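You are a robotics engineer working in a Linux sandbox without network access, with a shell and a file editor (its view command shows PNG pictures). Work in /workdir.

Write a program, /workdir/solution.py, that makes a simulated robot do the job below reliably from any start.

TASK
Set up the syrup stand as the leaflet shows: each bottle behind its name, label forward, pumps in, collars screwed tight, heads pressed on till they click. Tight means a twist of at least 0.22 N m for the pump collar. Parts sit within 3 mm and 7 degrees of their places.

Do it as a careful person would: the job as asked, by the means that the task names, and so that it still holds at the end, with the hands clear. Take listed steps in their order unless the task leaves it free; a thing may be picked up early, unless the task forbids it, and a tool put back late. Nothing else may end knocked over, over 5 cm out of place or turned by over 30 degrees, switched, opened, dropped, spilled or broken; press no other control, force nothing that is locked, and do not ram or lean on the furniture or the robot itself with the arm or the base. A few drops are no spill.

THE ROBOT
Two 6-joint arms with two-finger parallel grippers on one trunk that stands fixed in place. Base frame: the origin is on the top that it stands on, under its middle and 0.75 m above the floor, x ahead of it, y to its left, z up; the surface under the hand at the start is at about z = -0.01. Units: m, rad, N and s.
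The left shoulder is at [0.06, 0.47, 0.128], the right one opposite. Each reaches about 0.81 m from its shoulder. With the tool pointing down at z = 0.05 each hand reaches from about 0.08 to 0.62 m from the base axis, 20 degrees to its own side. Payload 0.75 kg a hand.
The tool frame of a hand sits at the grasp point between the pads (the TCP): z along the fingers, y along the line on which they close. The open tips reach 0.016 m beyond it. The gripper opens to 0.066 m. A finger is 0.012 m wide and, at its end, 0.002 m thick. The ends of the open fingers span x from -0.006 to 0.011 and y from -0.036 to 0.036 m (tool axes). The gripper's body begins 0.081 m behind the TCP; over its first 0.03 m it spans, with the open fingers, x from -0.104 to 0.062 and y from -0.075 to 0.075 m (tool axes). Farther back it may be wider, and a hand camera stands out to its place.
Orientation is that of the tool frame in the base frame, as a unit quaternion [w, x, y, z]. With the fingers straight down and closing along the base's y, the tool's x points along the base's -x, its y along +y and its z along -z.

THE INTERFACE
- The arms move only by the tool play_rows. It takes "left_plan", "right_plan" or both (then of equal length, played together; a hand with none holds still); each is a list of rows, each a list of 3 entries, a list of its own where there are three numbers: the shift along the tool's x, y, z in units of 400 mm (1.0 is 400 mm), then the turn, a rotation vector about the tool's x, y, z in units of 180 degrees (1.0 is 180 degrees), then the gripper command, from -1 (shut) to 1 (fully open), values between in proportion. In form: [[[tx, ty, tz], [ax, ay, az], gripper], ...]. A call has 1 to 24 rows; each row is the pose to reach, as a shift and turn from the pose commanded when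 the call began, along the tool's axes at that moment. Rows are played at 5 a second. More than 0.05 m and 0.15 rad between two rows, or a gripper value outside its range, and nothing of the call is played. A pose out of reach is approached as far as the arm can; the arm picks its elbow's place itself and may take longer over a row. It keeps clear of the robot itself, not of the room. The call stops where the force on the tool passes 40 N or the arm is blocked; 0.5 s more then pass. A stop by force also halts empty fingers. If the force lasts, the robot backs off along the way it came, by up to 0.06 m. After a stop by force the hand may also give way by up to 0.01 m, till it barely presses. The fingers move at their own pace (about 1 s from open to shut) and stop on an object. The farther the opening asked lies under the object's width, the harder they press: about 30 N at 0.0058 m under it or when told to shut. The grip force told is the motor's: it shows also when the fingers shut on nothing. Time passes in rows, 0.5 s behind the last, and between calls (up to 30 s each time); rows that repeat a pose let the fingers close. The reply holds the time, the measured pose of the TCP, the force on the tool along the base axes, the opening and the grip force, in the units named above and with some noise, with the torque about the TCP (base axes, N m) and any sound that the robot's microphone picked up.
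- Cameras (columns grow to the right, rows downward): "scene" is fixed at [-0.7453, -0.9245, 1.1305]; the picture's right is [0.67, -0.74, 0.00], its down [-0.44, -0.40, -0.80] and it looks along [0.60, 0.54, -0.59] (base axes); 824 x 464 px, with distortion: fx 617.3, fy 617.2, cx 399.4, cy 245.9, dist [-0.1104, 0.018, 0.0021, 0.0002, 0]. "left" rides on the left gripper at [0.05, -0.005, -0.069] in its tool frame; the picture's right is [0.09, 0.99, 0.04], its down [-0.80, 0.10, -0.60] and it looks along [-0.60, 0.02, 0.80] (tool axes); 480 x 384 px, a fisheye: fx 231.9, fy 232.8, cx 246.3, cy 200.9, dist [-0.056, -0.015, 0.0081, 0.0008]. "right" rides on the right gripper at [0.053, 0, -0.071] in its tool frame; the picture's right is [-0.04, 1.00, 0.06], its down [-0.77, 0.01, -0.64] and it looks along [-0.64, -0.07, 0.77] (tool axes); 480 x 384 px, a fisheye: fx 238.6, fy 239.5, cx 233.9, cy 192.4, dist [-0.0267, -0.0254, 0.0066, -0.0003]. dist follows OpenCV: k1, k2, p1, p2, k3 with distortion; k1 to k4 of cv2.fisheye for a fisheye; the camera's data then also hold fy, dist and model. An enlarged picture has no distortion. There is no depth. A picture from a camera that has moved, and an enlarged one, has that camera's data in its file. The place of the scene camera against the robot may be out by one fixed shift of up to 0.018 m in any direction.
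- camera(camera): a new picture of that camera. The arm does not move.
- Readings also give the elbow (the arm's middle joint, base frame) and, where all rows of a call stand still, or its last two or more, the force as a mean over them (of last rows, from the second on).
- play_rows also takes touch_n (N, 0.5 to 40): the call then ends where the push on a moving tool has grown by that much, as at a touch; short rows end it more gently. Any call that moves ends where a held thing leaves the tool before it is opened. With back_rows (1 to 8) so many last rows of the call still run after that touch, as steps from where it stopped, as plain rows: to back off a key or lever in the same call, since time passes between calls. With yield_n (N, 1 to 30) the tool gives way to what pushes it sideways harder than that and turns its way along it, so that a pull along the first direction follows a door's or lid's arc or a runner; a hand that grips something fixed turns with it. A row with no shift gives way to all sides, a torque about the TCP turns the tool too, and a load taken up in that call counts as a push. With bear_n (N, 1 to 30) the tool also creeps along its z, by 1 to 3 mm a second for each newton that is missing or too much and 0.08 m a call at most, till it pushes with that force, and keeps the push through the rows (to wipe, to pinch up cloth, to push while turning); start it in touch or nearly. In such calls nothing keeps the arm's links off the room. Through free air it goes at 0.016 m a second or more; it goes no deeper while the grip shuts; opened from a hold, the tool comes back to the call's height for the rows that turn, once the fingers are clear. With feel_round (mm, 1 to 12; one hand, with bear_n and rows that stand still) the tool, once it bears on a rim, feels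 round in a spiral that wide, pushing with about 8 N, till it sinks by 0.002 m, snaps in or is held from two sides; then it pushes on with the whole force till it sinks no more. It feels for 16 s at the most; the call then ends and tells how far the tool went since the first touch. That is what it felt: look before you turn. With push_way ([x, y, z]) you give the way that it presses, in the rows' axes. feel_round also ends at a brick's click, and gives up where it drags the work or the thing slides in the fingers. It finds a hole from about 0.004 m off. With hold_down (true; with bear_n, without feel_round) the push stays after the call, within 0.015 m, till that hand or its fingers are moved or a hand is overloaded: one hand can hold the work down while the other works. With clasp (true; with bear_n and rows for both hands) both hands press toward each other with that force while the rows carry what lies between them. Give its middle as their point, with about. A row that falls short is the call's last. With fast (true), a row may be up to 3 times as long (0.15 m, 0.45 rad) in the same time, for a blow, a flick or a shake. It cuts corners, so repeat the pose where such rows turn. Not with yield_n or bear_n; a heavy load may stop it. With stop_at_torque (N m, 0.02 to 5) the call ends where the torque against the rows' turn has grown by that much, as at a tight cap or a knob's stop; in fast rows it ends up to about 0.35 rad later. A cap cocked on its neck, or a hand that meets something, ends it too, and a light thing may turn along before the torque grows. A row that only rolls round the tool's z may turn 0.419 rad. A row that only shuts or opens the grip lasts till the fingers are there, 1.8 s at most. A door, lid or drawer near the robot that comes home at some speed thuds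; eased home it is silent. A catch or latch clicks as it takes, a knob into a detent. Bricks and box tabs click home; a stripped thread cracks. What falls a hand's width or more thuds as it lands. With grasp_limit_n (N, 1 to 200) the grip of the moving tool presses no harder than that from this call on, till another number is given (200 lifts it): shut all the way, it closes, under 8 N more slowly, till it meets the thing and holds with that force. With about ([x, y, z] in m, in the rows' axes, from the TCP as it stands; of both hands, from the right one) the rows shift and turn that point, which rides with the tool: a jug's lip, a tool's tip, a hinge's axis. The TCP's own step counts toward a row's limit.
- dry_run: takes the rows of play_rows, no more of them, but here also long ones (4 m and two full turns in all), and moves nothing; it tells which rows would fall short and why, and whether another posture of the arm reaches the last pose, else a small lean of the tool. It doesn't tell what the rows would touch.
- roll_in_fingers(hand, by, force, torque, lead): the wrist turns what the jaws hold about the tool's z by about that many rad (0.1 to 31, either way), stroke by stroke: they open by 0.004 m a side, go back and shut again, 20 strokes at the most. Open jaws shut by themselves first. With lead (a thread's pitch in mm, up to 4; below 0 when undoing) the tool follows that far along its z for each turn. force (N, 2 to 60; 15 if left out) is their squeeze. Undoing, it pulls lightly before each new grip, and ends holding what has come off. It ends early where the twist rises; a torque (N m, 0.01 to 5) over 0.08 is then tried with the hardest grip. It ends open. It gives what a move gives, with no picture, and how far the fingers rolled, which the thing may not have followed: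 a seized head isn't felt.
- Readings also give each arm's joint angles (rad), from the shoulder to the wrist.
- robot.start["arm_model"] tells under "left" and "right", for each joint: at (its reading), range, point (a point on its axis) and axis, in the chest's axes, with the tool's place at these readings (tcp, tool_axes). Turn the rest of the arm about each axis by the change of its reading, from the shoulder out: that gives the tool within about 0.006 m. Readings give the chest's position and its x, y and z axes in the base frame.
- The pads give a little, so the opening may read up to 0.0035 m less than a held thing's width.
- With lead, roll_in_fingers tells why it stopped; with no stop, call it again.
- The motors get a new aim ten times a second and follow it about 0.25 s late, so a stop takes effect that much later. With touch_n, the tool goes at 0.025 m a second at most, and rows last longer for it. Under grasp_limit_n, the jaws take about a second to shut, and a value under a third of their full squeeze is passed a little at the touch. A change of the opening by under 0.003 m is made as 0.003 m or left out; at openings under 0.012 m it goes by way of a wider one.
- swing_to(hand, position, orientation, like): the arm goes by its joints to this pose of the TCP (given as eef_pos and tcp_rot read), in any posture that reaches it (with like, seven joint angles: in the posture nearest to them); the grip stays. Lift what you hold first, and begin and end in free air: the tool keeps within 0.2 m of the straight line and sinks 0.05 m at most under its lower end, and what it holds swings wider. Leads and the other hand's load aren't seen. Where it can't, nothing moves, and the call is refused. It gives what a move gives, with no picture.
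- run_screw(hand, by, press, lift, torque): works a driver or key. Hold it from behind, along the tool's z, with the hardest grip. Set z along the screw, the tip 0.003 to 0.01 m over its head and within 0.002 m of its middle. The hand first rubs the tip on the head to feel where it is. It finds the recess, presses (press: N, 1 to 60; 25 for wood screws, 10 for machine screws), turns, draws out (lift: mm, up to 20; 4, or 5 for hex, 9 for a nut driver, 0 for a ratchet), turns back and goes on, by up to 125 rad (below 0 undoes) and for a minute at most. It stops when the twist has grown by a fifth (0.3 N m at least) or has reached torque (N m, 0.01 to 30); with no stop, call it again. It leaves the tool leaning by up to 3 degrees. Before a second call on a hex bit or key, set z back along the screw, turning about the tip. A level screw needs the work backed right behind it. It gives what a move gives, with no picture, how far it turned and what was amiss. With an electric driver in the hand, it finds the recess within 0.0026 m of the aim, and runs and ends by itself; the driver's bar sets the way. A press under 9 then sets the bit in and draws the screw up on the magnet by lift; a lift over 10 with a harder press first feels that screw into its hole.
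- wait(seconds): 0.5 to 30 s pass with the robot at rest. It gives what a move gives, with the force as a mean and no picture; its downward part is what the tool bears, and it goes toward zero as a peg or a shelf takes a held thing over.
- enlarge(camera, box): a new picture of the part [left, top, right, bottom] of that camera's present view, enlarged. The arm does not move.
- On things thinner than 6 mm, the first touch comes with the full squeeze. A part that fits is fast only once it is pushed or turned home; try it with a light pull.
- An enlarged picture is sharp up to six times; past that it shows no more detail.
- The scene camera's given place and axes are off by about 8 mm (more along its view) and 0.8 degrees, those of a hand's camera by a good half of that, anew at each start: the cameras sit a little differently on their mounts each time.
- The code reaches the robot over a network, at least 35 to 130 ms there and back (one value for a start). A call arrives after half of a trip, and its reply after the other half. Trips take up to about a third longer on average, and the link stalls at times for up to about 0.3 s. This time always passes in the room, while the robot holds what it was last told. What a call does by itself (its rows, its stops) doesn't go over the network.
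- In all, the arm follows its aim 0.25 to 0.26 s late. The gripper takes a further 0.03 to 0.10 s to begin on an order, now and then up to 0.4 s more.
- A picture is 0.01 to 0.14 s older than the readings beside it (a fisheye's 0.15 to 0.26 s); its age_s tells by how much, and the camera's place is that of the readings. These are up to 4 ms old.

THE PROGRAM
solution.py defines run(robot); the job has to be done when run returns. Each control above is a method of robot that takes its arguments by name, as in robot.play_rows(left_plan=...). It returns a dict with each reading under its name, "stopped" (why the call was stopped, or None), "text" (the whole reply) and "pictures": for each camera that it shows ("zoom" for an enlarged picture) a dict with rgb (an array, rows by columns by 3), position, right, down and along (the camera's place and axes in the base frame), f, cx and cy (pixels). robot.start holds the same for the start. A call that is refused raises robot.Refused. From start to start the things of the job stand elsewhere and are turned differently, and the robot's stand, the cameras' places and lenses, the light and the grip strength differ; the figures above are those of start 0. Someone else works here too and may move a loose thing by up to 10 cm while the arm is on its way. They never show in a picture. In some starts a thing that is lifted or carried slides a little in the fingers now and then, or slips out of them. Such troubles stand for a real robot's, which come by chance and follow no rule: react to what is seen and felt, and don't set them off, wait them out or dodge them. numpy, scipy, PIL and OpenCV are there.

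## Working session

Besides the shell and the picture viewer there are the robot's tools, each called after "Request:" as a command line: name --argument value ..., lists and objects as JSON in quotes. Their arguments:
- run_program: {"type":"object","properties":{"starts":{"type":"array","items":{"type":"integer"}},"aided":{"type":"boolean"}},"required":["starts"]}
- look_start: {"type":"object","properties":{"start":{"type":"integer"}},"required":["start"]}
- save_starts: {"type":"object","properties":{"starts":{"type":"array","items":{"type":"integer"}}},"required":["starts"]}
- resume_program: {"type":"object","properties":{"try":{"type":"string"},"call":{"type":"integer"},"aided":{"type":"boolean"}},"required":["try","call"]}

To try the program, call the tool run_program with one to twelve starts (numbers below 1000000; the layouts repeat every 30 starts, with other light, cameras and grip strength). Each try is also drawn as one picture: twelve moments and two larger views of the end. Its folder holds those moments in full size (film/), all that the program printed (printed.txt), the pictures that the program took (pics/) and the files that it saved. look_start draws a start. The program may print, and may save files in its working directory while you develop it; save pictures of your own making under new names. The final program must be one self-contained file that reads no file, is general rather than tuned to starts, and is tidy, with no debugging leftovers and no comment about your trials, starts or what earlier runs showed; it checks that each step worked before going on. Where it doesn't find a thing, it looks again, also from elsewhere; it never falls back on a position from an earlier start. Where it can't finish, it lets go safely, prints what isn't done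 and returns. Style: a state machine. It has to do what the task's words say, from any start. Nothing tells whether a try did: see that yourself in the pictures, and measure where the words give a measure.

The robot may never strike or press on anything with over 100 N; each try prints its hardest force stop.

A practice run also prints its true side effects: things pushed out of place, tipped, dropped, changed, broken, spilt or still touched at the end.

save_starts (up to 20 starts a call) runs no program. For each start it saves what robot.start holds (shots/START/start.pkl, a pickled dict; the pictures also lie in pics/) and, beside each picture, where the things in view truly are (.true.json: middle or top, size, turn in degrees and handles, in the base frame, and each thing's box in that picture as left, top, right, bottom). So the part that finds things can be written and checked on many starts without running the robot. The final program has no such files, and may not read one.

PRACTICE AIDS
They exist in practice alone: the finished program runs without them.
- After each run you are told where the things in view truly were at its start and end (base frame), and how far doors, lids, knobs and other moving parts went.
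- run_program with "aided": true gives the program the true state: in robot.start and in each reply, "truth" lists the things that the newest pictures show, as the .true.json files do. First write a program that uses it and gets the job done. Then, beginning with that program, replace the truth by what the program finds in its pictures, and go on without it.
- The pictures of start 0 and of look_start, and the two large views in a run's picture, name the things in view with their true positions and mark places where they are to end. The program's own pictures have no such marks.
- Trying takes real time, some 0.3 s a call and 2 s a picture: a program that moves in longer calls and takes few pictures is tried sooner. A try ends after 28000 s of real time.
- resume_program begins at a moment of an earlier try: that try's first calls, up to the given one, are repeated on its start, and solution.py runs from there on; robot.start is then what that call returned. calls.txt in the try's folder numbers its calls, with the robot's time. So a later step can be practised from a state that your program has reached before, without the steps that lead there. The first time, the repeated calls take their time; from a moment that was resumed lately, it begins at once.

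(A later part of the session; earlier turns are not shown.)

```bash
cd /workdir && cat src/5_spotting.py src/6_world.py
```

```text
# ------------------------------------------------------------------ spotting
# Rough poses from colours, the likeliest first. Each is checked by a closer look before it is believed.


def spot_stand(view):
    """Poses of the stand, each with its order of names, from three plates in a row."""
    chart, height = Chart([view]), STAND_HEIGHT - 5 * MM
    blobs = []
    for flavour in FLAVOURS:
        mask = cv2.morphologyEx((chart.layer(flavour, height) > 0.4).astype(np.uint8), cv2.MORPH_CLOSE, np.ones((5, 5)))
        _, _, stats, middles = cv2.connectedComponentsWithStats(mask)
        blobs.append([(flavour, np.r_[chart.low + chart.cell * middle[::-1], height])
                      for stat, middle in zip(stats[1:], middles[1:]) if 90 < stat[4] < 600])
    for triple in itertools.product(*blobs):
        order, (left, middle, right) = zip(*sorted(triple, key=lambda blob: -blob[1][1]))
        size = norm(right - left) / (2 * PITCH)
        if 0.7 < size < 1.35 and norm((left + right) / 2 - middle) < 0.015:
            R = rz(heading(right - left))
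            yield Pose((left + middle + right) / 3 - PLATE_Y * R[:, 1], R), order


def spot_bottles(chart, table, scale, flavour):
    surface = chart.layer(flavour, table + scale * SYRUP_TOP)
    score = chart.around(surface, 0.012, 0.022) - 0.5 * chart.around(surface, 0.032, 0.04)
    return [Pose(np.r_[xy, table]) for _, xy in chart.peaks(score, 0.25, 0.05)]


def spot_collars(chart, table, scale):
    gold, light = (chart.layer(hue, table + scale * COLLAR_HEIGHT) for hue in ("gold", "light"))
    hole = soft(chart.around(light, 0, 0.005) / chart.around(light, 0.01, 0.015), 0.95, 0.7)
    score = hole * chart.around(gold, 0.01, 0.015) - chart.around(gold, 0.024, 0.03)
    return [Pose(np.r_[xy, table]) for _, xy in chart.peaks(score, 0.3)]


def turned_peaks(chart, table, yaws, scores, least, apart):
    """Poses at the peaks of scores that are given for each of some headings."""
    best = np.argmax(scores, axis=0)
    return [Pose(np.r_[xy, table], rz(yaws[best[tuple(np.rint((xy - chart.low) / chart.cell).astype(int))]]))
            for _, xy in chart.peaks(np.max(scores, axis=0), least, apart)]


def spot_heads(chart, table, scale):
    black = chart.layer("black", table + scale * COLLAR_HEIGHT)
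    dark = soft(chart.layer("light", table + scale * COLLAR_HEIGHT), 1.0, 0.3)
    body = chart.around(black, 0, 0.009) - chart.around(black, 0.017, 0.022)
    yaws, scores = np.arange(0, 360, 6) * DEG, []
    for yaw in yaws:
        left, spout, right = (chart.along(dark, yaw, (x - 0.0025, x + 0.0025), (-0.035, -0.021)) for x in (-0.01, 0, 0.01))
        scores.append(body * (0.3 + np.tanh(3 * (spout - np.maximum(left, right)))))
    return turned_peaks(chart, table, yaws, scores, 0.2, 0.025)


def spot_holders(chart, table, scale):
    """Poses of the holder: a bluish steel bar with the white flanges of three pumps on it."""
    steel = chart.layer("steel", table + scale * HOLDER_HEIGHT + 3 * MM)
    foot = soft(chart.around(chart.layer("grey", table + scale * COLLAR_HEIGHT), 0, 0.025), 0.3, 0.9)
    flange = foot * (chart.around(steel, 0.0145, 0.018) - chart.around(steel, 0, 0.01))
    yaws, cell = np.arange(-90, 90, 3) * DEG, np.array([-2, 2]) * MM
    scores = [np.min([chart.along(flange, yaw, slot * scale * HOLDER_PITCH + cell, cell) for slot in (-1, 0, 1)], axis=0)
              for yaw in yaws]
    return turned_peaks(chart, table, yaws, scores, 0.04, 0.03)


# --------------------------------------------------------------------- world

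POCKET_DEPTH = 0.0217
TALLEST = 0.165
# The trunk and the feet of the arms, in the base frame.
ROBOT_SOLIDS = [post(0.047, -0.02, 0.06), post(0.03, 0, 1, middle=(-0.012, 0))] + [
    solid for y in (-0.47, 0.47)
    for solid in (post(0.075, -0.02, 0.2, (0.05, 0), (0.01, y)), post(0, -0.02, 0.008, (0.16, 0.1), (0, y)))]


class Thing:
    def __init__(self, kind, pose, flavour=None):
        self.kind, self.pose, self.flavour = kind, pose, flavour
        self.slot = None

    def __str__(self):
        return f"{self.flavour} {self.kind}" if self.flavour else self.kind


class World:
    """What is known of the things on the table. A thing's slot is the pocket where it has been fitted."""

    def __init__(self):
        self.scale = 1.0
        self.stand, self.order = None, None
        self.things = []

    @property
    def table(self):
        return self.stand.pose.p[2] - self.scale * STAND_HEIGHT if self.stand else 0.0

    @property
    def surveyed(self):
        """Whether all that stands tall is known."""
        return not self.missing("bottle") and not self.missing("holder")

    def missing(self, kind, flavour=None):
        known = [thing for thing in self.things if thing.kind == kind and flavour in (None, thing.flavour)]
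        return (1 if flavour or kind == "holder" else 3) - len(known)

    def shift(self, thing, pose):
        """Gives a thing a new pose; the stand takes along what is fitted in it."""
        for other in self.things if thing is self.stand else []:
            if other.slot is not None:
                other.pose = pose @ thing.pose.inv() @ other.pose
        thing.pose = pose

    def loose(self, kind):
        return [thing for thing in self.things if thing.kind == kind and thing.slot is None]

    def fitted(self, kind, slot):
        return next((thing for thing in self.things if thing.kind == kind and thing.slot == slot), None)

    def pocket(self, slot):
        return self.stand.pose @ Pose(self.scale * np.array([(slot - 1) * PITCH, POCKET_Y, -POCKET_DEPTH]))

    def seat(self, kind, slot):
        """Where a part is to end, by the part that it goes on."""
        if kind == "bottle":
            return self.pocket(slot)
        below, height = {"pump": ("bottle", BOTTLE_HEIGHT - PUMP_SEAT), "collar": ("pump", PUMP_SEAT + 2 * MM - COLLAR_ROOF),
                         "head": ("pump", PUMP_HEIGHT - HEAD_SOCKET)}[kind]
        return Pose(self.fitted(below, slot).pose(self.scale * height * EZ), rz(self.stand.pose.yaw))

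    def outline(self, thing):
        if thing.kind == "stand":
            return stand_outline(self.order)
        if thing.kind == "bottle":
            return (labelled_bottle_outline if thing in self.things else bottle_outline)(thing.flavour)
        return {"pump": seated_pump_outline, "collar": collar_outline, "head": head_outline}[thing.kind]

    def chart(self, views):
        """A chart on which things are sought first before the leaflet, and never on the robot or the stand."""
        chart = Chart(views)
        ahead, aside = np.moveaxis(chart.xy, -1, 0)
        x, y, _ = np.moveaxis(self.stand.pose.inv()(np.dstack([ahead, aside, 0 * ahead])), -1, 0)
        chart.likely[(y > 0.05 + 0.25 * abs(x)) | (ahead < 0)] = 0.4
        chart.likely[(abs(x) < STAND_TOP[0] / 2) & (abs(y) < STAND_TOP[1] / 2)] = 0
        chart.likely[(ahead < 0.17) & (abs(aside) > 0.36) | (np.hypot(ahead, aside) < 0.06)] = 0
        return chart

    def bodies(self, kind, rim=0.0):
        """The corners of each solid of a kind of thing, in its own frame."""
        round_about = ring(1, 0, ANY_STEP, 24)[1::2, :3]
        return [np.vstack([solid[:3] + (solid[6] + rim) * round_about + solid[3:6] * np.sign(round_about + end * EZ)
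                           for end in (-1, 1)]) for solid in self.scale * np.array(SOLIDS[kind])]

    def points(self, kind):
        return np.vstack(self.bodies(kind))


class Obstacles:
    """What an arm and its load have to keep clear of."""

    def __init__(self, world, arm, without=()):
        self.world, self.arm = world, arm
        things = [thing for thing in world.things if thing is not arm.held and thing not in without]
        solids = [(Pose(), solid) for solid in ROBOT_SOLIDS]
        solids += [(thing.pose, world.scale * solid) for thing in things for solid in SOLIDS[thing.kind]]
        if world.surveyed:
            sides = [thing.pose.p[1] for thing in world.things]
            edges = max(sides + [0.36]) + 0.07, min(sides + [-0.48]) - 0.09
            solids += [(Pose(), post(0, 0, TALLEST, (0.4, 0.3), (0.58, y + 0.3 * np.sign(y)))) for y in edges]
        else:
            solids.append((Pose(), post(0, 0, TALLEST, (2, 2))))
        self.middles = np.array([pose(solid[:3]) for pose, solid in solids])
        self.axes = np.array([pose.R for pose, _ in solids])
        self.sizes = np.array([solid[3:] for _, solid in solids])

    def behind(self, points):
        """The distance to the leaflet that leans back behind the things, and to the wall."""
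        if not self.world.stand:
            return 0.48 - 0.2 * np.maximum(-points[:, 1], 0) - points[:, 0]
        from_stand = self.world.stand.pose.inv()
        x, y, _ = from_stand(points).T
        height = points[:, 2] - self.world.table
        known = from_stand([thing.pose.p for thing in self.world.things]) + 0.025 * EY
        known = np.vstack([known, (-0.12, 0.055, 0), (0.12, 0.055, 0)])
        foot = (known[:, 1] - 0.12 * abs(x[:, None] - known[:, 0])).max(1)
        leaflet = np.max([0.9 * (foot + 0.5 * height - y), height - 0.27, abs(x) - 0.38], axis=0)
        return np.minimum(leaflet, foot + 0.2 - y)

    def distance(self, points):
        extents = norm(self.sizes[:, :3], axis=1) + self.sizes[:, 3]
        near = norm(self.middles - np.clip(self.middles, points.min(0), points.max(0)), axis=1) < extents + 0.08
        over = abs((points - self.middles[near, None]) @ self.axes[near]) - self.sizes[near, None, :3]
        beside = np.hypot(*np.maximum(over[..., :2], 0).T).T + np.minimum(over[..., :2].max(-1), 0) - self.sizes[near, 3:]
        above = over[..., 2]
        gaps = np.hypot(np.maximum(beside, 0), np.maximum(above, 0)) + np.minimum(np.maximum(beside, above), 0)
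        return np.minimum(gaps.min(0, initial=0.08), self.behind(points))

    def clearance(self, pose, points):
        """How far some points that ride with the tool, and the forearm, are from everything."""
        joints = self.arm.chain(self.arm.inverse(pose))[1]
        gaps = self.distance(np.vstack([np.linspace(joints[2], joints[3], 9)[3:], pose(points)]))
        return min(gaps[:6].min() - 0.045, gaps[6:].min())


def plan_travel(world, arm, goal):
    """The lowest way to a pose that is clear of everything, or None."""
    start, obstacles = arm.pose(), Obstacles(world, arm)
    points = hand_points(max(arm.gap(), arm.opening))
    if arm.held:
        points = np.vstack([points, arm.in_hand(world.points(arm.held.kind))])
    least_ease = min(0, arm.ease(start), arm.ease(goal)) - 0.03
    detours = [np.zeros(3)] + [length * level(angle) for length in (0.03, 0.06) for angle in np.arange(8) * np.pi / 4]
    for detour, margin, lift in itertools.product(detours, (0.022, 0.008), np.arange(0, 0.36, 0.025)):
        height = min(start.p[2], goal.p[2]) + lift
        up, over = (arm.drawn_in(pose.moved(detour).raised(max(0, height - pose.p[2]))) for pose in (start, goal))
        if min(obstacles.clearance(pose, points) for pose in (up, over)) < margin:
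            continue
        legs = [(line(start, up, 0.018), min(obstacles.clearance(start, points) - 2 * MM, 3 * MM), start, up),
                ((arm.sweep if arm.held else arm.swing)(up, over), margin, None, None),
                (line(over, goal, 0.018), min(obstacles.clearance(goal, points) - 2 * MM, 3 * MM), over, goal)]
        legs = [(poses, least) for poses, least, a, b in legs if a is None or norm(a.p - b.p) > MM]
        if all(arm.ease(pose) > least_ease and obstacles.clearance(pose, points) > least
               for poses, least in legs for pose in poses):
            return [pose for poses, _ in legs for pose in poses]
    return None


def travel(world, arm, goal):
    poses = plan_travel(world, arm, goal)
    if poses is None:
        raise Trouble(f"the {arm.name} arm finds no clear way")
    arm.insist(arm.follow(poses + [goal]))


def park(world, arm):
    goal = Pose([0.25, 0.43 * arm.side, 0.26], tool_rot(-0.2 * arm.side))
    if not world.stand:
        arm.insist(arm.follow(arm.swing(arm.pose(), goal)))
    elif norm(arm.pose().p - goal.p) > 0.04:
        travel(world, arm, goal)


def make_room(world, arms, arm):
    for other in arms:
        if other is not arm:
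            park(world, other)


def viewpoint(world, arm, point, distance, azimuth, slant):
    """A safe pose from which the camera sees a point past the fingers, or None."""
    R = tool_rot(azimuth, slant - 14 * DEG)
    pose = Pose(point - distance * tool_rot(azimuth, slant)[:, 2] - R @ arm.told_mount.p, R)
    return pose if arm.ease(pose) > 0.03 and Obstacles(world, arm).clearance(pose, hand_points(FULL_GAP)) > 0.03 else None


def overlook(world, arm, x, y):
    """A picture of a part of the table, from as straight above as the arm gets; None if it can't."""
    point = np.array([x, y, world.table])
    for slant, turn in itertools.product(np.array([8, 16, 0, 24, 32, -10, 40]) * DEG, (0, 0.5, -0.5)):
        pose = viewpoint(world, arm, point, 0.34 / np.cos(slant), heading(point - arm.shoulder) + turn, slant)
        if pose and plan_travel(world, arm, pose):
            travel(world, arm, pose)
            return look(arm)
    return None


def close_view(world, arm, thing, reach):
    """An enlarged view of a thing, without what stands before it."""
    points = world.points(thing.kind)
    if thing.kind == "pump" and thing is not arm.held:
        points[:, 2] = np.maximum(points[:, 2], world.scale * PUMP_SEAT)
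    if arm.held:
        arm.held.pose = arm.pose() @ arm.in_hand
    middle = thing.pose(points.mean(0))
    view = zoom(arm, thing.pose(points + reach * unit(points * [1, 1, 0])))
    for other in world.things:
        if other is not thing and other.kind not in ("stand", "holder") and (other.slot is None or other.slot != thing.slot):
            for body in world.bodies(other.kind, MM):
                if thing.kind == "stand" or norm(other.pose(body.mean(0)) - view.camera.p) < norm(middle - view.camera.p):
                    view.hide(other.pose(body))
    return view


# --------------------------------------------------------------- calibration

STAND_SEARCH = [(0.34, -0.05), (0.42, 0.0), (0.26, -0.1), (0.42, -0.15), (0.26, 0.05), (0.4, 0.12)]


class Calibration:
    """Finds the errors of both arms, and the stand's pose and scale, from pictures of the stand."""

    def __init__(self, world, arms):
        self.world, self.arms, self.shots = world, arms, []

    def run(self):
        world = self.world
        for arm in self.arms:
            self.find_stand(arm)
            for number, pose in enumerate(self.poses(arm, 12)):
                if plan_travel(world, arm, pose):
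                    travel(world, arm, pose)
                    view = zoom(arm, world.stand.pose(corners(0, (0.25, 0.11, 0))), 6 if number > 3 else 25)
                    if self.take(view, self.fit(view, world.stand.pose, world.order, 0.03)) and number < 5:
                        self.solve()
            park(world, arm)
        misfits = self.solve()
        for arm in self.arms:
            if sum(misfit < 9 for shot, misfit in zip(self.shots, misfits) if shot[0] is arm) < 8:
                raise Trouble(f"the {arm.name} hand's pictures of the stand don't agree")

    def find_stand(self, arm):
        world = self.world
        for x, y in ([world.stand.pose.p[:2]] if world.stand else []) + STAND_SEARCH:
            view = overlook(world, arm, x, y)
            for guess, order in spot_stand(view) if view else []:
                fit = self.fit(view, guess, order, 0.012)
                if self.take(view, fit):
                    if not world.stand:
                        world.stand, world.order = Thing("stand", fit.pose.upright()), order
                        world.things.append(world.stand)
                    self.solve()
                    return
        raise Trouble("the stand was not found")

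    def poses(self, arm, count):
        """Views of the stand with the joints as different as can be."""
        chance, obstacles = np.random.default_rng(0), Obstacles(self.world, arm)
        stand = self.world.stand.pose.p
        out, poses = heading(stand - arm.shoulder), []
        for _ in range(2500):
            lean = np.cross(level(out + chance.uniform(-0.6, 1.1) * arm.side), EZ) * chance.uniform(0, 0.9)
            R = rotm(lean) @ tool_rot(out + chance.uniform(-2.6, 2.6))
            pose = Pose(stand - R @ [chance.uniform(-0.06, -0.02), 0, chance.uniform(0.17, 0.33)], R)
            if pose.p[2] > 0.2 and arm.ease(pose) > 0.08 and obstacles.clearance(pose, hand_points(FULL_GAP)) > 0.03:
                poses.append(pose)
        joints = np.array([arm.inverse(pose) for pose in poses])
        joints, chosen = joints / joints.std(0), [0]
        while len(chosen) < count:
            chosen.append(norm(joints[:, None] - joints[chosen], axis=2).min(1).argmax())
        chosen.sort(key=lambda i: (joints[i, 5] < 0, abs(joints[i, 5])))
        return [poses[i] for i in chosen]

    def fit(self, view, guess, order, reach):
        outline, scale, spread = stand_outline(order), self.world.scale, np.repeat([0.03, 0.1], 3)
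        guess, = search(outline, scale, view, guess.turned(np.array([-4, 0, 4]) * DEG), reach)
        return Fit(outline, scale, [view], Fit(outline, scale, [view], guess, spread, 8 * MM).pose, spread)

    def take(self, view, fit):
        if fit.match < 0.75 or fit.support < 180:
            return False
        seen = view.camera.inv() @ fit.pose
        spread = np.linalg.inv(fit.information) / 2 + np.diag(np.repeat([0.2 * MM, 0.05 * DEG], 3) ** 2)
        weight = np.linalg.cholesky(np.linalg.inv(spread)).T
        self.shots.append((view.arm, view.joints, Pose(seen.p / self.world.scale, seen.R), weight))
        return True

    def misfits(self, x):
        stand, errors = Pose(x[:3], rz(x[3])), dict(zip(self.arms, np.split(x[5:], 2)))
        return np.array([
            weight @ (arm.true_forward(q, errors[arm]) @ arm.mount(errors[arm]) @ Pose(seen.p * x[4], seen.R)).to(stand)
            for arm, q, seen, weight in self.shots])

    def solve(self):
        """Updates the stand, the scale and the arms' errors. Gives how badly each picture fits."""
        world = self.world
        x = np.r_[world.stand.pose.p, world.stand.pose.yaw, world.scale, self.arms[0].errors, self.arms[1].errors]
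        usual = np.r_[x[:2], STAND_HEIGHT - 5 * MM, x[3], 1, np.zeros(len(x) - 5)]
        prior = np.r_[1, 1, 5 * MM, 1, 0.03, ARM_ERROR_SPREAD, ARM_ERROR_SPREAD] ** -2
        for tolerance in (100, 12, 6):
            misfits = self.misfits(x)
            J = np.stack([(self.misfits(x + 1e-6 * step) - misfits).ravel() / 1e-6 for step in np.eye(len(x))], 1)
            weight = np.repeat(1 / (1 + (norm(misfits, axis=1) / tolerance) ** 2), 6)
            x = x + np.linalg.solve(J.T @ (J * weight[:, None]) + np.diag(prior),
                                    prior * (usual - x) - J.T @ (weight * misfits.ravel()))
        world.stand.pose, world.scale = Pose(x[:3], rz(x[3])), x[4]
        self.arms[0].errors, self.arms[1].errors = np.split(x[5:], 2)
        return norm(self.misfits(x), axis=1)
```

```bash
cd /workdir && cat src/7_finding.py src/8_handling.py
```

```text
# ------------------------------------------------------------------- finding

SURVEY = [(0.08, 0.25), (0.1, 0.08), (0.22, 0.02), (0.36, 0.03), (0.46, 0.15), (0.33, 0.17), (0.2, 0.2), (0.22, 0.34),
          (0.35, 0.33), (0.48, 0.32)]
SURVEY += [(x, -y) for x, y in SURVEY] + [(0.5, -0.46), (0.33, -0.46)]
LEAST_MATCH = {"stand": 0.7, "bottle": 0.55, "pump": 0.6, "collar": 0.65, "head": 0.75}
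ROUND = ("pump", "collar")


def measure(world, thing, view, reach, turn=8 * DEG, tilt=0.3 * DEG):
    """Corrects the pose of a thing that stands about where it is thought to. False if it isn't there."""
    outline, turn = world.outline(thing), 0 if thing.kind in ROUND else turn
    poses = thing.pose.upright().turned(np.linspace(-turn, turn, 2 * int(turn / (4 * DEG)) + 1))
    fit = max((Fit(outline, world.scale, [view], guess, [0.01, 0.01, 3 * MM, tilt, tilt, turn + 1e-4], 1.5 * MM)
               for guess in search(outline, world.scale, view, poses, reach, 3, steps=14)), key=lambda fit: fit.match)
    found = fit.match > LEAST_MATCH[thing.kind] and abs(fit.pose.p[2] - thing.pose.p[2]) < 0.008
    if found:
        world.shift(thing, fit.pose)
    return found


def label_contrasts(world, bottle, view):
    """For each face that the view shows, by its quarter turns, how much it has of the label's bands."""
    contrasts = {}
    bands = np.array([[(x, -BOTTLE_HALF, z) for x in np.linspace(-0.01, 0.01, 9) for z in np.linspace(low, high, 11)[2:-2]]
                      for low, high in zip(LABEL_BANDS, LABEL_BANDS[1:])])
    for quarter in range(4):
        pose = bottle.pose @ Pose(R=rz(quarter * np.pi / 2))
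        points = pose(world.scale * bands)
        pixels = view.pixels(points)
        if unit(view.camera.p - points.mean((0, 1))) @ pose.R[:, 1] < -0.17 and view.shows(pixels).mean() > 0.9:
            low, middle, high = np.log(sample(view.rgb, pixels).min(-1) + 8)
            contrasts[quarter] = min(np.median(low), np.median(high)) - np.percentile(middle, 25)
    return contrasts


def look_round(world, arms, thing):
    """Brings a camera to one side of a thing after another. Yields the arm each time."""
    point = thing.pose.p + world.scale * {"bottle": 0.06, "holder": HOLDER_HEIGHT}.get(thing.kind, 0.01) * EZ
    arm = min(arms, key=lambda arm: norm(point - arm.shoulder))
    make_room(world, arms, arm)
    out, seen = heading(point - arm.shoulder), []
    sides = list(out + np.array([0, 30, -30, 60, -60, 90, -90, 120, -120, 150, -150]) * DEG)
    while sides:
        side = max(sides, key=lambda side: min([abs(wrap(side - other)) for other in seen] + [80 * DEG]))
        sides.remove(side)
        for slant in np.array([36, 30] if thing.kind == "bottle" else [18, 28, 8]) * DEG:
            pose = viewpoint(world, arm, point, (0.3 - point[2]) / np.cos(slant), side, slant)
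            if pose and plan_travel(world, arm, pose):
                travel(world, arm, pose)
                seen.append(side)
                yield arm
                break


def inspect(world, arms, thing):
    """Whether a closer look confirms a collar or a head."""
    return any(measure(world, thing, close_view(world, arm, thing, 0.014), 0.012, 16 * DEG)
               for arm in itertools.islice(look_round(world, arms, thing), 2))


def inspect_bottle(world, arms, bottle):
    """Whether closer looks confirm a bottle and show which face has the label."""
    faces, misses = {}, 0
    for arm in look_round(world, arms, bottle):
        view = close_view(world, arm, bottle, 0.016)
        if measure(world, bottle, view, 0.014, 8 * DEG if faces else 44 * DEG):
            faces.update(label_contrasts(world, bottle, view))
        else:
            misses += 1
        labelled = [quarter for quarter in faces if faces[quarter] > 0.25] or set(range(4)) - set(faces)
        if len(labelled) == 1:
            bottle.pose = bottle.pose @ Pose(R=rz(labelled.pop() * np.pi / 2))
            return True
        if misses > 1 + len(faces):
            break
    return False


def inspect_holder(world, arms, holder):
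    """The pumps that closer looks show in the holder."""
    seats = [holder.pose @ Pose(world.scale * np.array([slot * HOLDER_PITCH, 0, HOLDER_HEIGHT - PUMP_SEAT]))
             for slot in (-1, 0, 1)]
    pumps, found = [Thing("pump", seat) for seat in seats], []
    for arm in itertools.islice(look_round(world, arms, holder), 2):
        found += [pump for pump in pumps
                  if pump not in found and measure(world, pump, close_view(world, arm, pump, 0.014), 0.012)]
        if len(found) >= world.missing("pump"):
            break
    return found


def identify(world, arms, views):
    """Adds to the world what is missing in it and is found in the views."""
    chart, table, scale = world.chart(views), world.table, world.scale

    def candidates(kind, poses, flavour=None):
        fresh = (Thing(kind, pose, flavour) for pose in poses
                 if all(norm((pose.p - other.pose.p)[:2]) > 0.02 for other in world.things))
        return itertools.takewhile(lambda _: world.missing(kind, flavour), itertools.islice(fresh, 5))

    for flavour in FLAVOURS:
        for bottle in candidates("bottle", spot_bottles(chart, table, scale, flavour), flavour):
            if inspect_bottle(world, arms, bottle):
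                world.things.append(bottle)
    for kind, spot in (("collar", spot_collars), ("head", spot_heads)):
        for thing in candidates(kind, spot(chart, table, scale)) if world.missing(kind) else []:
            if inspect(world, arms, thing):
                world.things.append(thing)
    for holder in candidates("holder", spot_holders(chart, table, scale)) if world.missing("holder") else []:
        pumps = inspect_holder(world, arms, holder)
        if len(pumps) >= world.missing("pump"):
            world.things += [holder] + pumps


def survey(world, arms, places):
    """Looks at places of the table from above and takes up what is found there."""
    views = []
    for x, y in places:
        arm = min(arms, key=lambda arm: abs(arm.shoulder[1] - y))
        make_room(world, arms, arm)
        views.append(overlook(world, arm, x, y))
    identify(world, arms, [view for view in views if view])


# ------------------------------------------------------------ planning grips

PINCH = np.array([0.0035, 0, 0.010])
ALL_ROUND = range(0, 360, 15)
# height and width where the pads meet it; headings and pitches of the tool (degrees, the best pitch first);
# straight way up that the hand needs where it is taken and where it is fitted
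Handle = collections.namedtuple("Handle", "height width headings pitches rise_from rise_to")
HANDLES = {
    "bottle": Handle(0.058, 2 * BOTTLE_HALF, (0, 90, 180, 270), (15, 25, 5, 35, 45), 0.08, 0.036),
    "pump": Handle(0.115, 0.0151, ALL_ROUND, (20, 30, 10, 40, 50, 58, 66), 0.115, 0.115),
    "collar": Handle(0.009, 2 * COLLAR_RADIUS, ALL_ROUND, (10, 20, 0, 30), 0.04, 0.065),
    "head": Handle(0.011, 2 * HEAD_RADIUS, (60, 75, 90, 105, 120, 240, 255, 270, 285, 300), (10, 20, 0, 30), 0.04, 0.04),
}
Move = collections.namedtuple("Move", "merit arm thing hold target")


class GripPlanner:
    """Finds how a thing is best held so that it can be both taken and set down."""

    def __init__(self, world, arms, thing, slot=None):
        self.world, self.arms, self.thing, self.handle = world, arms, thing, HANDLES[thing.kind]
        mates = [other for other in world.things if other is thing or slot is not None and other.slot == slot]
        self.obstacles = {arm: Obstacles(world, arm, mates) for arm in arms}
        self.hand = hand_points(open_gap(world, thing))
        self.known = {}

    def hold(self, azimuth, pitch):
        """The tool's pose in the thing's frame."""
        R = tool_rot(azimuth * DEG, pitch * DEG)
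        return Pose(self.world.scale * self.handle.height * EZ - R @ PINCH, R)

    def merit(self, arm, tool, rise):
        """From 0 to 1, how easily and freely the tool comes straight down to a pose; below 0 if it can't."""
        key = (arm.name, rise, *np.round(np.r_[tool.p, tool.R[:, 0], tool.R[:, 2]], 3))
            merit = min(arm.ease(tool), arm.ease(tool.raised(rise)) + 0.02, 0.3) / 0.27 - 0.1
            if merit > 0:
                room = min(self.obstacles[arm].clearance(tool.raised(height), self.hand) for height in (0, rise / 2, rise))
                merit = min(merit, (room - 3 * MM) / 0.012) if tool(self.hand)[:, 2].min() > self.world.table - 4 * MM else -1
            self.known[key] = merit

    def best(self, source, target, rise):
        """The best move from one pose to another, or None. A round thing may end turned."""
        turns = ALL_ROUND if self.thing.kind in ROUND else [0]
        targets, best = [target @ Pose(R=rz(turn * DEG)) for turn in turns], None
        for (rank, pitch), arm, azimuth in itertools.product(enumerate(self.handle.pitches), self.arms, self.handle.headings):
            hold, most = self.hold(azimuth, pitch), 1 - 0.08 * rank
            if best and best.merit >= most:
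                break
            taking = self.merit(arm, source @ hold, self.handle.rise_from)
            for end in targets if taking > 0 else []:
                setting = self.merit(arm, end @ hold, rise)
                merit = most * (min(taking, setting) + taking * setting) / 2
                if setting > 0 and (not best or merit > best.merit):
                    best = Move(merit, arm, self.thing, hold, end)
        return best

    def relay(self, target):
        """The best first move to a free place of the table from which the target can be reached, or None."""
        world, best = self.world, None
        places = np.array([(x, y, world.table + 0.01) for x in np.arange(0.1, 0.36, 0.02) for y in np.arange(-0.24, 0.25, 0.02)])
        room = np.minimum(self.obstacles[self.arms[0]].distance(places), 0.075) - 0.03 * abs(places[:, 1] - target.p[1] / 2)
        for _ in range(8):
            place = places[room.argmax()]
            if room.max() < 0.045 or best and best.merit > 0.8:
                break
            room[norm(places - place, axis=1) < 0.05] = 0
            for yaw in [0] if self.thing.kind in ROUND else range(0, 360, 30):
                stop = Pose([*place[:2], world.table], rz(yaw * DEG))
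                second = self.best(stop, target, self.handle.rise_to)
                first = second and self.best(self.thing.pose, stop, self.handle.rise_from)
                if first and (not best or first.merit * second.merit > best.merit):
                    best = first._replace(merit=first.merit * second.merit)
        return best


def open_gap(world, thing):
    return min(world.scale * HANDLES[thing.kind].width + 0.018, FULL_GAP)


# ------------------------------------------------------------------ handling


class Lost(Trouble):
    """A thing isn't where it was thought to be."""

    def __init__(self, thing, how):
        super().__init__(f"the {thing} {how}")
        self.thing = thing


def take(world, move):
    """Grips a thing, lifts it a little and sees how it sits in the fingers."""
    arm, thing, handle = move.arm, move.thing, HANDLES[move.thing.kind]
    above = world.points(thing.kind)[:, 2].max() - world.scale * handle.height + 0.022
    arm.grip(FULL_GAP)
    travel(world, arm, (thing.pose @ move.hold).raised(above))
    if not measure(world, thing, close_view(world, arm, thing, 0.014), 0.012):
        raise Lost(thing, "is not where it was")
    tool = thing.pose @ move.hold
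    arm.opening = open_gap(world, thing)
    arm.move(tool.raised(above - 0.008))
    arm.settle(tool.raised(above - 0.008), PINCH, 1.5 * MM)
    arm.move(tool.raised(5 * MM), 0.008)
    arm.settle(tool, PINCH, 0.6 * MM)
    arm.grip(0)
    arm.held, arm.in_hand = thing, move.hold.inv()
    check_hold(world, arm)
    arm.move(arm.pose().raised(handle.rise_from if thing.kind == "pump" else 0.02), 0.008)
    check_hold(world, arm)


def check_hold(world, arm):
    """Measures how the held thing sits in the fingers."""
    thing, handle = arm.held, HANDLES[arm.held.kind]
    if arm.gap() < 0.2 * handle.width:
        arm.held = None
        raise Lost(thing, "is not in the fingers")
    view = close_view(world, arm, thing, 0.006)
    outline = pump_outline if thing.kind == "pump" else world.outline(thing)
    guess, closing = view.tool @ arm.in_hand, view.tool.R[:, 1]
    axes = np.array([np.cross(closing, guess.R[:, 2]), closing, guess.R[:, 2]]).T
    spread = [3 * MM, MM, 3 * MM, 0.3 * DEG, 2 * DEG, {"bottle": 0.2 * DEG, "head": 3 * DEG}.get(thing.kind, 1e-4)]
    fit = Fit(outline, world.scale, [view], guess, spread, 2 * MM, axes)
    if fit.match > 0.4:
        arm.in_hand = view.tool.inv() @ fit.pose


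def let_go(world, arm):
    """Opens the fingers and draws them up from the thing."""
    thing, handle = arm.held, HANDLES[arm.held.kind]
    tool = arm.pose()
    thing.pose, arm.held = tool @ arm.in_hand, None
    arm.grip(open_gap(world, thing))
    above = world.points(thing.kind)[:, 2].max() - world.scale * handle.height + 0.022
    arm.move(arm.drawn_in(tool.raised(above)), 0.01)


def set_down(world, arm, target):
    """Stands the held thing on the table."""
    travel(world, arm, target.raised(0.015) @ arm.in_hand.inv())
    check_hold(world, arm)
    arm.lower(target.raised(-0.01) @ arm.in_hand.inv(), arm.in_hand.p, 2.0, free=0.013)
    let_go(world, arm)


def sight(world, arm, thing, hover):
    """Measures a thing in the stand from near the hover pose, with the load out of the way."""
    top = thing.pose(world.points(thing.kind)[:, 2].max() * EZ)
    for tip, ahead, up in sorted(itertools.product(range(5), range(4), range(4)), key=norm):
        pose = hover @ Pose(PINCH, rotm(-EY * tip * 8 * DEG)) @ Pose(-PINCH - 0.015 * ahead * EX)
        pose = pose.raised(0.02 * up + 0.002 * tip)
        x, _, z = pose.inv()(top) - arm.told_mount.p
        if np.arctan2(-x, z) < 12 * DEG and arm.ease(pose) > 0 and plan_travel(world, arm, pose):
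            travel(world, arm, pose)
            return measure(world, thing, close_view(world, arm, thing, 0.012), 0.01, tilt=DEG)
    return False


def peck(arm, seat, point, rim, depth, spacing):
    """Brings the held thing down past a narrow place, trying all round its aim. Gives the seat as found, or None.

    At the height rim over its seat it is borne unless it fits; depth lower it is sure to be in.
    """
    for number in range(30):
        aim = seat.moved(spacing * np.sqrt(number) * level(2.4 * number))
        goal = aim.raised(rim - depth) @ arm.in_hand.inv()
        if number:
            arm.nudge(goal, point, arm.off(goal, point)[2] + depth + 4 * MM, learn=0.2)
        arm.settle(goal.raised(depth + 4 * MM), point, tries=2)
        if arm.lower(goal, point, 2.0, free=depth + 2 * MM) < 1.5 * MM:
            return aim
    return None


def fit_bottle(world, arm, slot, target):
    """Stands the held bottle in its pocket."""
    rim = world.scale * POCKET_DEPTH
    travel(world, arm, target.raised(rim + 0.014) @ arm.in_hand.inv())
    check_hold(world, arm)
    if not measure(world, world.stand, close_view(world, arm, world.stand, 0.005), 0.008, 4 * DEG):
        raise Lost(world.stand, "is not where it was")
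    seat = peck(arm, world.pocket(slot), arm.in_hand.p, rim, 7 * MM, 0.5 * MM)
    if not seat or arm.lower(seat.raised(-0.01) @ arm.in_hand.inv(), arm.in_hand.p, 4.0) > 0.016:
        raise Trouble("the bottle doesn't go in")


def fit_pump(world, arm, slot, target):
    bottle, scale = world.fitted("bottle", slot), world.scale
    travel(world, arm, target.raised(scale * PUMP_SEAT + 0.012) @ arm.in_hand.inv())
    check_hold(world, arm)
    if not measure(world, bottle, close_view(world, arm, bottle, 0.008), 0.008, 4 * DEG):
        raise Lost(bottle, "is not where it was")
    goal = Pose(world.seat("pump", slot).p, target.R) @ arm.in_hand.inv()
    arm.settle(goal.raised(scale * PUMP_SEAT + 0.008), arm.in_hand.p, 1.5 * MM)
    arm.move(goal.raised(0.05), 0.008)
    if arm.lower(goal.raised(-0.01), arm.in_hand(0.08 * EZ), 3.0, free=0.05) > 0.016:
        raise Trouble("the pump doesn't go in")


def fit_collar(world, arm, slot, target):
    pump, scale = world.fitted("pump", slot), world.scale
    tip = pump.pose(scale * PUMP_HEIGHT * EZ)[2] - target.p[2]
    if not sight(world, arm, pump, target.raised(tip + 0.012) @ arm.in_hand.inv()):
        raise Lost(pump, "is not where it was")
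    check_hold(world, arm)
    step = pump.pose(scale * PUMP_STEP * EZ)
    seat, hole = Pose([*step[:2], target.p[2]], target.R), arm.in_hand(scale * COLLAR_ROOF * EZ)
    rim = step[2] - seat.p[2] - scale * COLLAR_ROOF
    goal = seat @ arm.in_hand.inv()
    arm.move(goal.raised(tip + 0.01), 0.008)
    arm.settle(goal.raised(tip + 0.006), hole, MM)
    arm.lower(goal.raised(rim + 4 * MM), hole, 2.0, 6 * MM, free=0)
    seat = peck(arm, seat, hole, rim, 5 * MM, 0.3 * MM)
    if not seat:
        raise Trouble("the collar doesn't go over the pump")
    arm.lower(seat @ arm.in_hand.inv(), hole, 4.0)


def fit_head(world, arm, slot, target):
    pump, scale = world.fitted("pump", slot), world.scale
    if not sight(world, arm, pump, target.raised(scale * HEAD_SOCKET + 0.014) @ arm.in_hand.inv()):
        raise Lost(pump, "is not where it was")
    check_hold(world, arm)
    goal = world.seat("head", slot) @ arm.in_hand.inv()
    arm.move(goal.raised(scale * HEAD_SOCKET + 0.014), 0.008)
    arm.lower(goal.raised(scale * HEAD_SOCKET + 0.005), arm.in_hand.p, free=0)
    arm.settle(goal.raised(scale * HEAD_SOCKET + 0.004), arm.in_hand.p)
    arm.lower(goal.raised(-0.01), arm.in_hand.p)
    for push in (5, 8, 12, 16, 20, 24, 28):
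        arm.nudge(goal, arm.in_hand.p, -2 * MM, push=push, learn=0)
        if "click" in arm.link.readings["text"]:
            break
```

```bash
cd /workdir && cat dev/hooks.py dev/exp10.py dev/resume.py dev/sol.py sq
```

```text
import pickle, time
LOG=[]
_OUT=open('out.txt','w')
np.set_printoptions(precision=2,suppress=True,linewidth=200)
def pr(*a): print(f'[{len(LOG)-1}]',*a,file=_OUT,flush=True)
def _strip(r):
    r=dict(r); r['pictures']={k:{a:b for a,b in v.items() if a!='rgb'} for k,v in r['pictures'].items()}; return r
_init,_call=Link.__init__,Link.call
def _i(self,robot): _init(self,robot); LOG.append(('start',{},_strip(robot.start)))
def _c(self,control,**kw):
    r=_call(self,control,**kw); LOG.append((control,kw,_strip(r)))
    extra=[l for l in r['text'].split('\n') if not l.startswith(('left_','right_','time_s','chest','right joints','left joints','taken','stops so far')) and 'times; it has' not in l]
    if extra or r['stopped']: pr('  TEXT',control,r['stopped'],extra)
    return r
Link.__init__,Link.call=_i,_c
def savelog(): pickle.dump(LOG,open('log.pkl','wb'))
U6=np.repeat([1e3,1/DEG],3)
def truth(word,near=None):
    for l in LOG[::-1]:
        T=[t for t in l[2].get('truth') or [] if word in t['name']]
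        if T: return min(T,key=lambda t:0 if near is None else norm(np.subtract(t['centre'],near)))
def tr(thing):
    t=truth({'pump':'syrup pump','bottle':thing.flavour}.get(thing.kind,thing.kind),thing.pose.p)
    return (t['centre'],t['yaw'],t.get('foot_top_z')) if t else None
FITS=[]
_fit=Fit.__init__
def _f(self,*a,**k): _fit(self,*a,**k); FITS.append(self)
Fit.__init__=_f
_measure=measure
def measure(world,thing,views,*a,**k):
    b=thing.pose;r=_measure(world,thing,views,*a,**k);f=FITS[-1]
    pr('measure',thing,r,round(f.match,2),f.support,'d',b.to(f.pose)*U6,'at',f.pose.p*1e3,round(f.pose.yaw/DEG,1),tr(thing));return r
_ch=check_hold
def check_hold(world,arm,*a,**k):
    b=arm.in_hand;t=arm.held;pr('gap',arm.gap(),arm.reading('grasp_force'));r=_ch(world,arm,*a,**k);f=FITS[-1]
    h=world.scale*HANDLES[t.kind].height*EZ
    pr('hold',t,round(f.match,2),f.support,'d',b.to(arm.in_hand)*U6,'pinch',arm.in_hand(h)*1e3,tr(t));return r
_nudge=Arm.nudge
VERB=[1]
def _n(self,goal,point,rise,**k):
    _nudge(self,goal,point,rise,**k)
    if VERB[0]: pr('  n',round(rise*1e3,1),k.get('push',0),'off',(self.off(goal,point)*U6).round(1),'z',round(self.pose()(point)[2]*1e3,1),'F',self.reading('contact_force').round().astype(int))
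Arm.nudge=_n
_lc=label_contrasts
def label_contrasts(*a):
    r=_lc(*a);pr('label',{k:round(float(v),2) for k,v in r.items()});return r
_P=lambda P:None if P is None else (P.p,P.R)
CHECK={}
def checkpoint(world,arms,name):
    n=len(LOG)-1+BASE[0]
    CHECK[n]=dict(scale=world.scale,order=world.order,things=[(t.kind,_P(t.pose),t.flavour,t.slot) for t in world.things],start={k:v for k,v in LOG[0][2].items() if k!='truth'},read=_strip(arms[0].link.readings),
      arms=[dict(errors=a.errors,bias=a.bias,aim=_P(a.aim),opening=a.opening,held=world.things.index(a.held) if a.held else None,in_hand=_P(a.in_hand)) for a in arms])
    pickle.dump(CHECK,open('check.pkl','wb'));pr('CHECKPOINT',n,name,round(time.process_time()),arms[0].link.readings['time_s'])
    pickle.dump(dict(survey=[i for i,l in enumerate(LOG) if l[0]=='camera'][2:24],errors={a.name:a.errors for a in arms},stand=_P(world.stand.pose),scale=world.scale),open('calib.pkl','wb'))
BASE=[0];RESUME=None
def begin(robot):
    world=World()
    if RESUME is None:
        link=Link(robot);return link,[Arm(link,h) for h in('left','right')],world
    BASE[0],c=RESUME
    st=dict(c['start']);st['pictures']={k:dict(v,rgb=np.zeros((384,480,3),np.uint8)) for k,v in st['pictures'].items()}
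    class R:
        start=st
        def __getattr__(s,k): return getattr(robot,k)
    link=Link(R());arms=[Arm(link,h) for h in('left','right')];link.readings=robot.start if 'time_s' in robot.start else c['read']
    world.scale,world.order=c['scale'],c['order']
    for kind,P,f,slot in c['things']:
        t=Thing(kind,Pose(*P),f);t.slot=slot;world.things.append(t)
    world.stand=world.things[0]
    for a,d in zip(arms,c['arms']):
        a.errors,a.bias,a.aim,a.opening=d['errors'],d.get('bias',np.zeros(6)),Pose(*d['aim']),d['opening']
        if d['held'] is not None: a.held,a.in_hand=world.things[d['held']],Pose(*d['in_hand'])
    return link,arms,world

DRIVES=[]
_drive=Arm.drive
def _d(self,path,push=0.,learn=.5,**k):
    last,ways=self.joints(),np.zeros(6)
    for q in path: ways=np.clip(ways+(q-last)/.0012,-1,1);last=q
    r=_drive(self,path,push,learn,**k);q=self.joints()
    DRIVES.append(dict(n=len(LOG)-1,h=self.name,rows=len(path),ways=ways,want=last,q=q,aim=self.inverse(self.aim),held=self.held and self.held.kind,push=push,learn=learn,J=self.jacobian(q,self.forward(q).p),miss=self.forward(q).to(self.forward(last))))
    return r
Arm.drive=_d
def savelog(): pickle.dump(LOG,open('log.pkl','wb'));pickle.dump(DRIVES,open('drives.pkl','wb'))

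def screw(world,arm,slot):
    collar=arm.held;scale=world.scale
    axis=arm.pose()(arm.in_hand.p);axis[:2]=world.seat('collar',slot).p[:2]
    g=GripPlanner(world,[arm],collar,slot);g.hand=hand_points(.044)
    best=None
    for pitch in (0,8,16,24,32):
        az=list(range(350,-360,-10));run=[]
        for z in az:
            tool=Pose(axis)@g.hold(z,pitch);ok=g.merit(arm,tool,.01)>0.1
            if not ok or run and abs(arm.inverse(tool)-arm.inverse(Pose(axis)@g.hold(run[-1],pitch))).max()>.5: run=[]
            if ok: run=run+[z]
            if not best or len(run)>len(best[1])+2: best=(pitch,run)
    pitch,run=best;pr('strokes',pitch,run[0],run[-1]);k=max(0,(len(run)-19)//2);run=run[k:k+19]
    arm.held=None;collar.pose=Pose(axis)
    for stroke in range(10):
        arm.grip(.046)
        start=Pose(axis)@g.hold(run[0],pitch)
        if stroke==0:
            arm.move(arm.drawn_in(arm.pose().raised(.06)));travel(world,arm,arm.drawn_in(start.raised(.06)));arm.move(start.raised(.02),.008);arm.lower(start,PINCH,free=0)
        else: arm.follow([Pose(axis)@g.hold(z,pitch) for z in run[-1]+(run[0]-run[-1])*eased(24)])
        arm.settle(start,PINCH);close_view(world,arm,collar,.01)
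        arm.grip(0,grasp_limit_n=15);pr('gap',arm.gap(),arm.reading('grasp_force'),arm.reading('ft_torque'),tr(collar))
        Z=np.linspace(run[0],run[-1],1+4*((len(run)+1)//3))[1:].reshape(-1,4)
        for zs in Z:
            poses=[Pose(axis-EZ*.003*(run[0]-z)/360)@g.hold(z,pitch) for z in zs]
            arm.follow(poses,push=2,learn=0)
            pr('  turn',zs[-1],'off',(arm.off(poses[-1],PINCH)*U6).round(1),'T',arm.reading('ft_torque'),'F',arm.reading('contact_force').round(),tr(collar)[1:])
            if arm.reading('ft_torque')[2]>.2: break
        axis=axis-EZ*.003*(run[0]-zs[-1])/360
        if arm.reading('ft_torque')[2]>.2: break
    arm.grip(.046,grasp_limit_n=200);close_view(world,arm,collar,.01);arm.move(arm.drawn_in(arm.pose().raised(.06)))

def do(world,arms,kind,slot):
    while not world.fitted(kind,slot):
        T=[t for t in world.loose(kind) if t.flavour in (None,world.order[slot])];seat=world.seat(kind,slot)
        G=[GripPlanner(world,arms,t,slot) for t in T]
        M=[m for m in (g.best(g.thing.pose,seat,g.handle.rise_to) for g in G) if m];direct=bool(M)
        m=max(M,key=lambda m:m.merit) if M else G[0].relay(seat);b=m.thing
        pr('MOVE',b,slot,direct,round(m.merit,2),m.arm.name,tool_angles((b.pose@m.hold).R)/DEG,tool_angles((m.target@m.hold).R)[0]/DEG)
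        v=VERB[0];VERB[0]=0;make_room(world,arms,m.arm);take(world,m);VERB[0]=v
        if direct:
            globals()['fit_'+kind](world,m.arm,slot,m.target);b.slot=slot
            if kind=='collar': checkpoint(world,arms,'collar on');screw(world,m.arm,slot)
            else: let_go(world,m.arm)
        else: set_down(world,m.arm,m.target)
        measure(world,b,close_view(world,m.arm,b,.008),.006);pr('rel',seat.to(b.pose)*U6)
        checkpoint(world,arms,kind)

def run(robot):
    link,arms,world=begin(robot)
    try:
        for a in arms: a.anchor()
        if not world.stand:
            for a in arms: park(world,a)
            Calibration(world,arms).run();checkpoint(world,arms,'calibrated')
            survey(world,arms,SURVEY);pr([str(t) for t in world.things]);checkpoint(world,arms,'surveyed')
        for kind in KINDS:
            for slot in SLOTS: do(world,arms,kind,slot)
    except Trouble as e: pr('TROUBLE',e);print(e)
    finally: savelog()
KINDS=('collar',)
SLOTS=(2,)
"""resume.py RUN CALL: appends the checkpoint to solution.py"""
import sys,pickle,base64
c=pickle.load(open(sys.argv[1]+'/check.pkl','rb'));n=int(sys.argv[2])
open('/workdir/solution.py','a').write(f"\nimport base64\nRESUME=pickle.loads(base64.b64decode({base64.b64encode(pickle.dumps((n,c[n])))!r}))\n")
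import sys,glob,pickle,json,types
sys.path[:0]=['/workdir/dev','/workdir/tmp']
from off import loadrun,loadpic,bright,save,grid,mont
for _f in sorted(glob.glob('/workdir/src/[0-9]*.py')): exec(compile(open(_f).read(),_f,'exec'))
np.set_printoptions(suppress=True,linewidth=220,precision=2)
U6=np.repeat([1e3,1/DEG],3)
def fake(L):
    st=dict(L[0][2]);link=Link(types.SimpleNamespace(start=st,Refused=Exception))
    return link,{h:Arm(link,h) for h in('left','right')}
def lastlog(run): return pickle.load(open(run+'/log.pkl','rb'))
def mkview(link,A,p):
    link.readings=p['read']; return View(A[p['cam']],p)
def rectv(v,O,ex,ey,w,h,res,g=.01):
    a=np.arange(-w/2,w/2+1e-9,res);b=np.arange(h/2,-h/2-1e-9,-res)
    X=np.array(O)+a[None,:,None]*ex+b[:,None,None]*ey
    uv=v.pixels(X).astype(np.float32)
    im=bright(cv2.remap(v.rgb,uv[...,0],uv[...,1],cv2.INTER_CUBIC))
    return grid(im,w,h,res,g) if g else im
def sidev(v,O,w,h,res,g=.01):
    d=np.array(O)-v.camera.p; ex=unit(np.cross(d,EZ)); return rectv(v,O,ex,EZ,w,h,res,g)
def calibrated(run):
    L,P=loadrun(run);link,A=fake(L);c=pickle.load(open(run+'/calib.pkl','rb'))
    for h in A: A[h].errors=c['errors'][h]
    for p in P: p['view']=mkview(link,A,p);p['gap']=p['read'][p['cam']+'_finger_gap']
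    notes={}
    for l in open(run+'/out.txt'):
        if l.startswith('['): notes.setdefault(int(l[1:l.index(']')]),l[l.index(']')+2:].strip())
    for p in P: p['note']=notes.get(p['n'],'')
    return L,P,link,A,c
def draw(v,E,z=1,col=(255,0,0),im=None):
    if im is None: im=cv2.resize(bright(v.rgb),None,fx=z,fy=z,interpolation=cv2.INTER_CUBIC)
    for u in v.pixels(E[:,:3]): cv2.circle(im,tuple((((u+.5)*z-.5)*8).round().astype(int).tolist()),8,col,-1,cv2.LINE_AA,3)
    return im
def runviews(run,base=None):
    """zoom views of a (possibly resumed) run, with the notes printed after them"""
    from PIL import Image
    L=lastlog(run);C=pickle.load(open((base or run)+'/check.pkl','rb'));c=C[max(C)]
    link=Link(types.SimpleNamespace(start=c['start'],Refused=Exception));A={h:Arm(link,h) for h in('left','right')}
    for a,d in zip(A.values(),c['arms']): a.errors=d['errors']
    N=[n for n,l in enumerate(L) if l[0]=='enlarge'];F=sorted(glob.glob(run+'/pics/*zoom.png'),key=lambda f:int(f.split('/')[-1].split('_')[0]))[-len(N):]
    notes={}
    for l in open(run+'/out.txt'):
        if l.startswith('[') and ('] measure' in l or '] hold' in l): notes.setdefault(int(l[1:l.index(']')]),l[l.index(']')+2:].strip())
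    V={}
    for n,f in zip(N,F):
        link.readings=next(l[2] for l in L[n::-1] if 'time_s' in l[2])
        v=View(A[L[n][1]['camera']],dict(L[n][2]['pictures']['zoom'],rgb=np.array(Image.open(f).convert('RGB'))));v.note=notes.get(n,'');v.truth=L[n][2].get('truth');v.file=f;V[n]=v
    return V,c
#!/bin/bash
# squeeze log lines
sed -E 's/ +/ /g; s/\[ /[/g; s/ \]/]/g; s/(^|[^0-9])0\./\1./g; s/np\.float64//g' | cut -c1-${1:-190}
```

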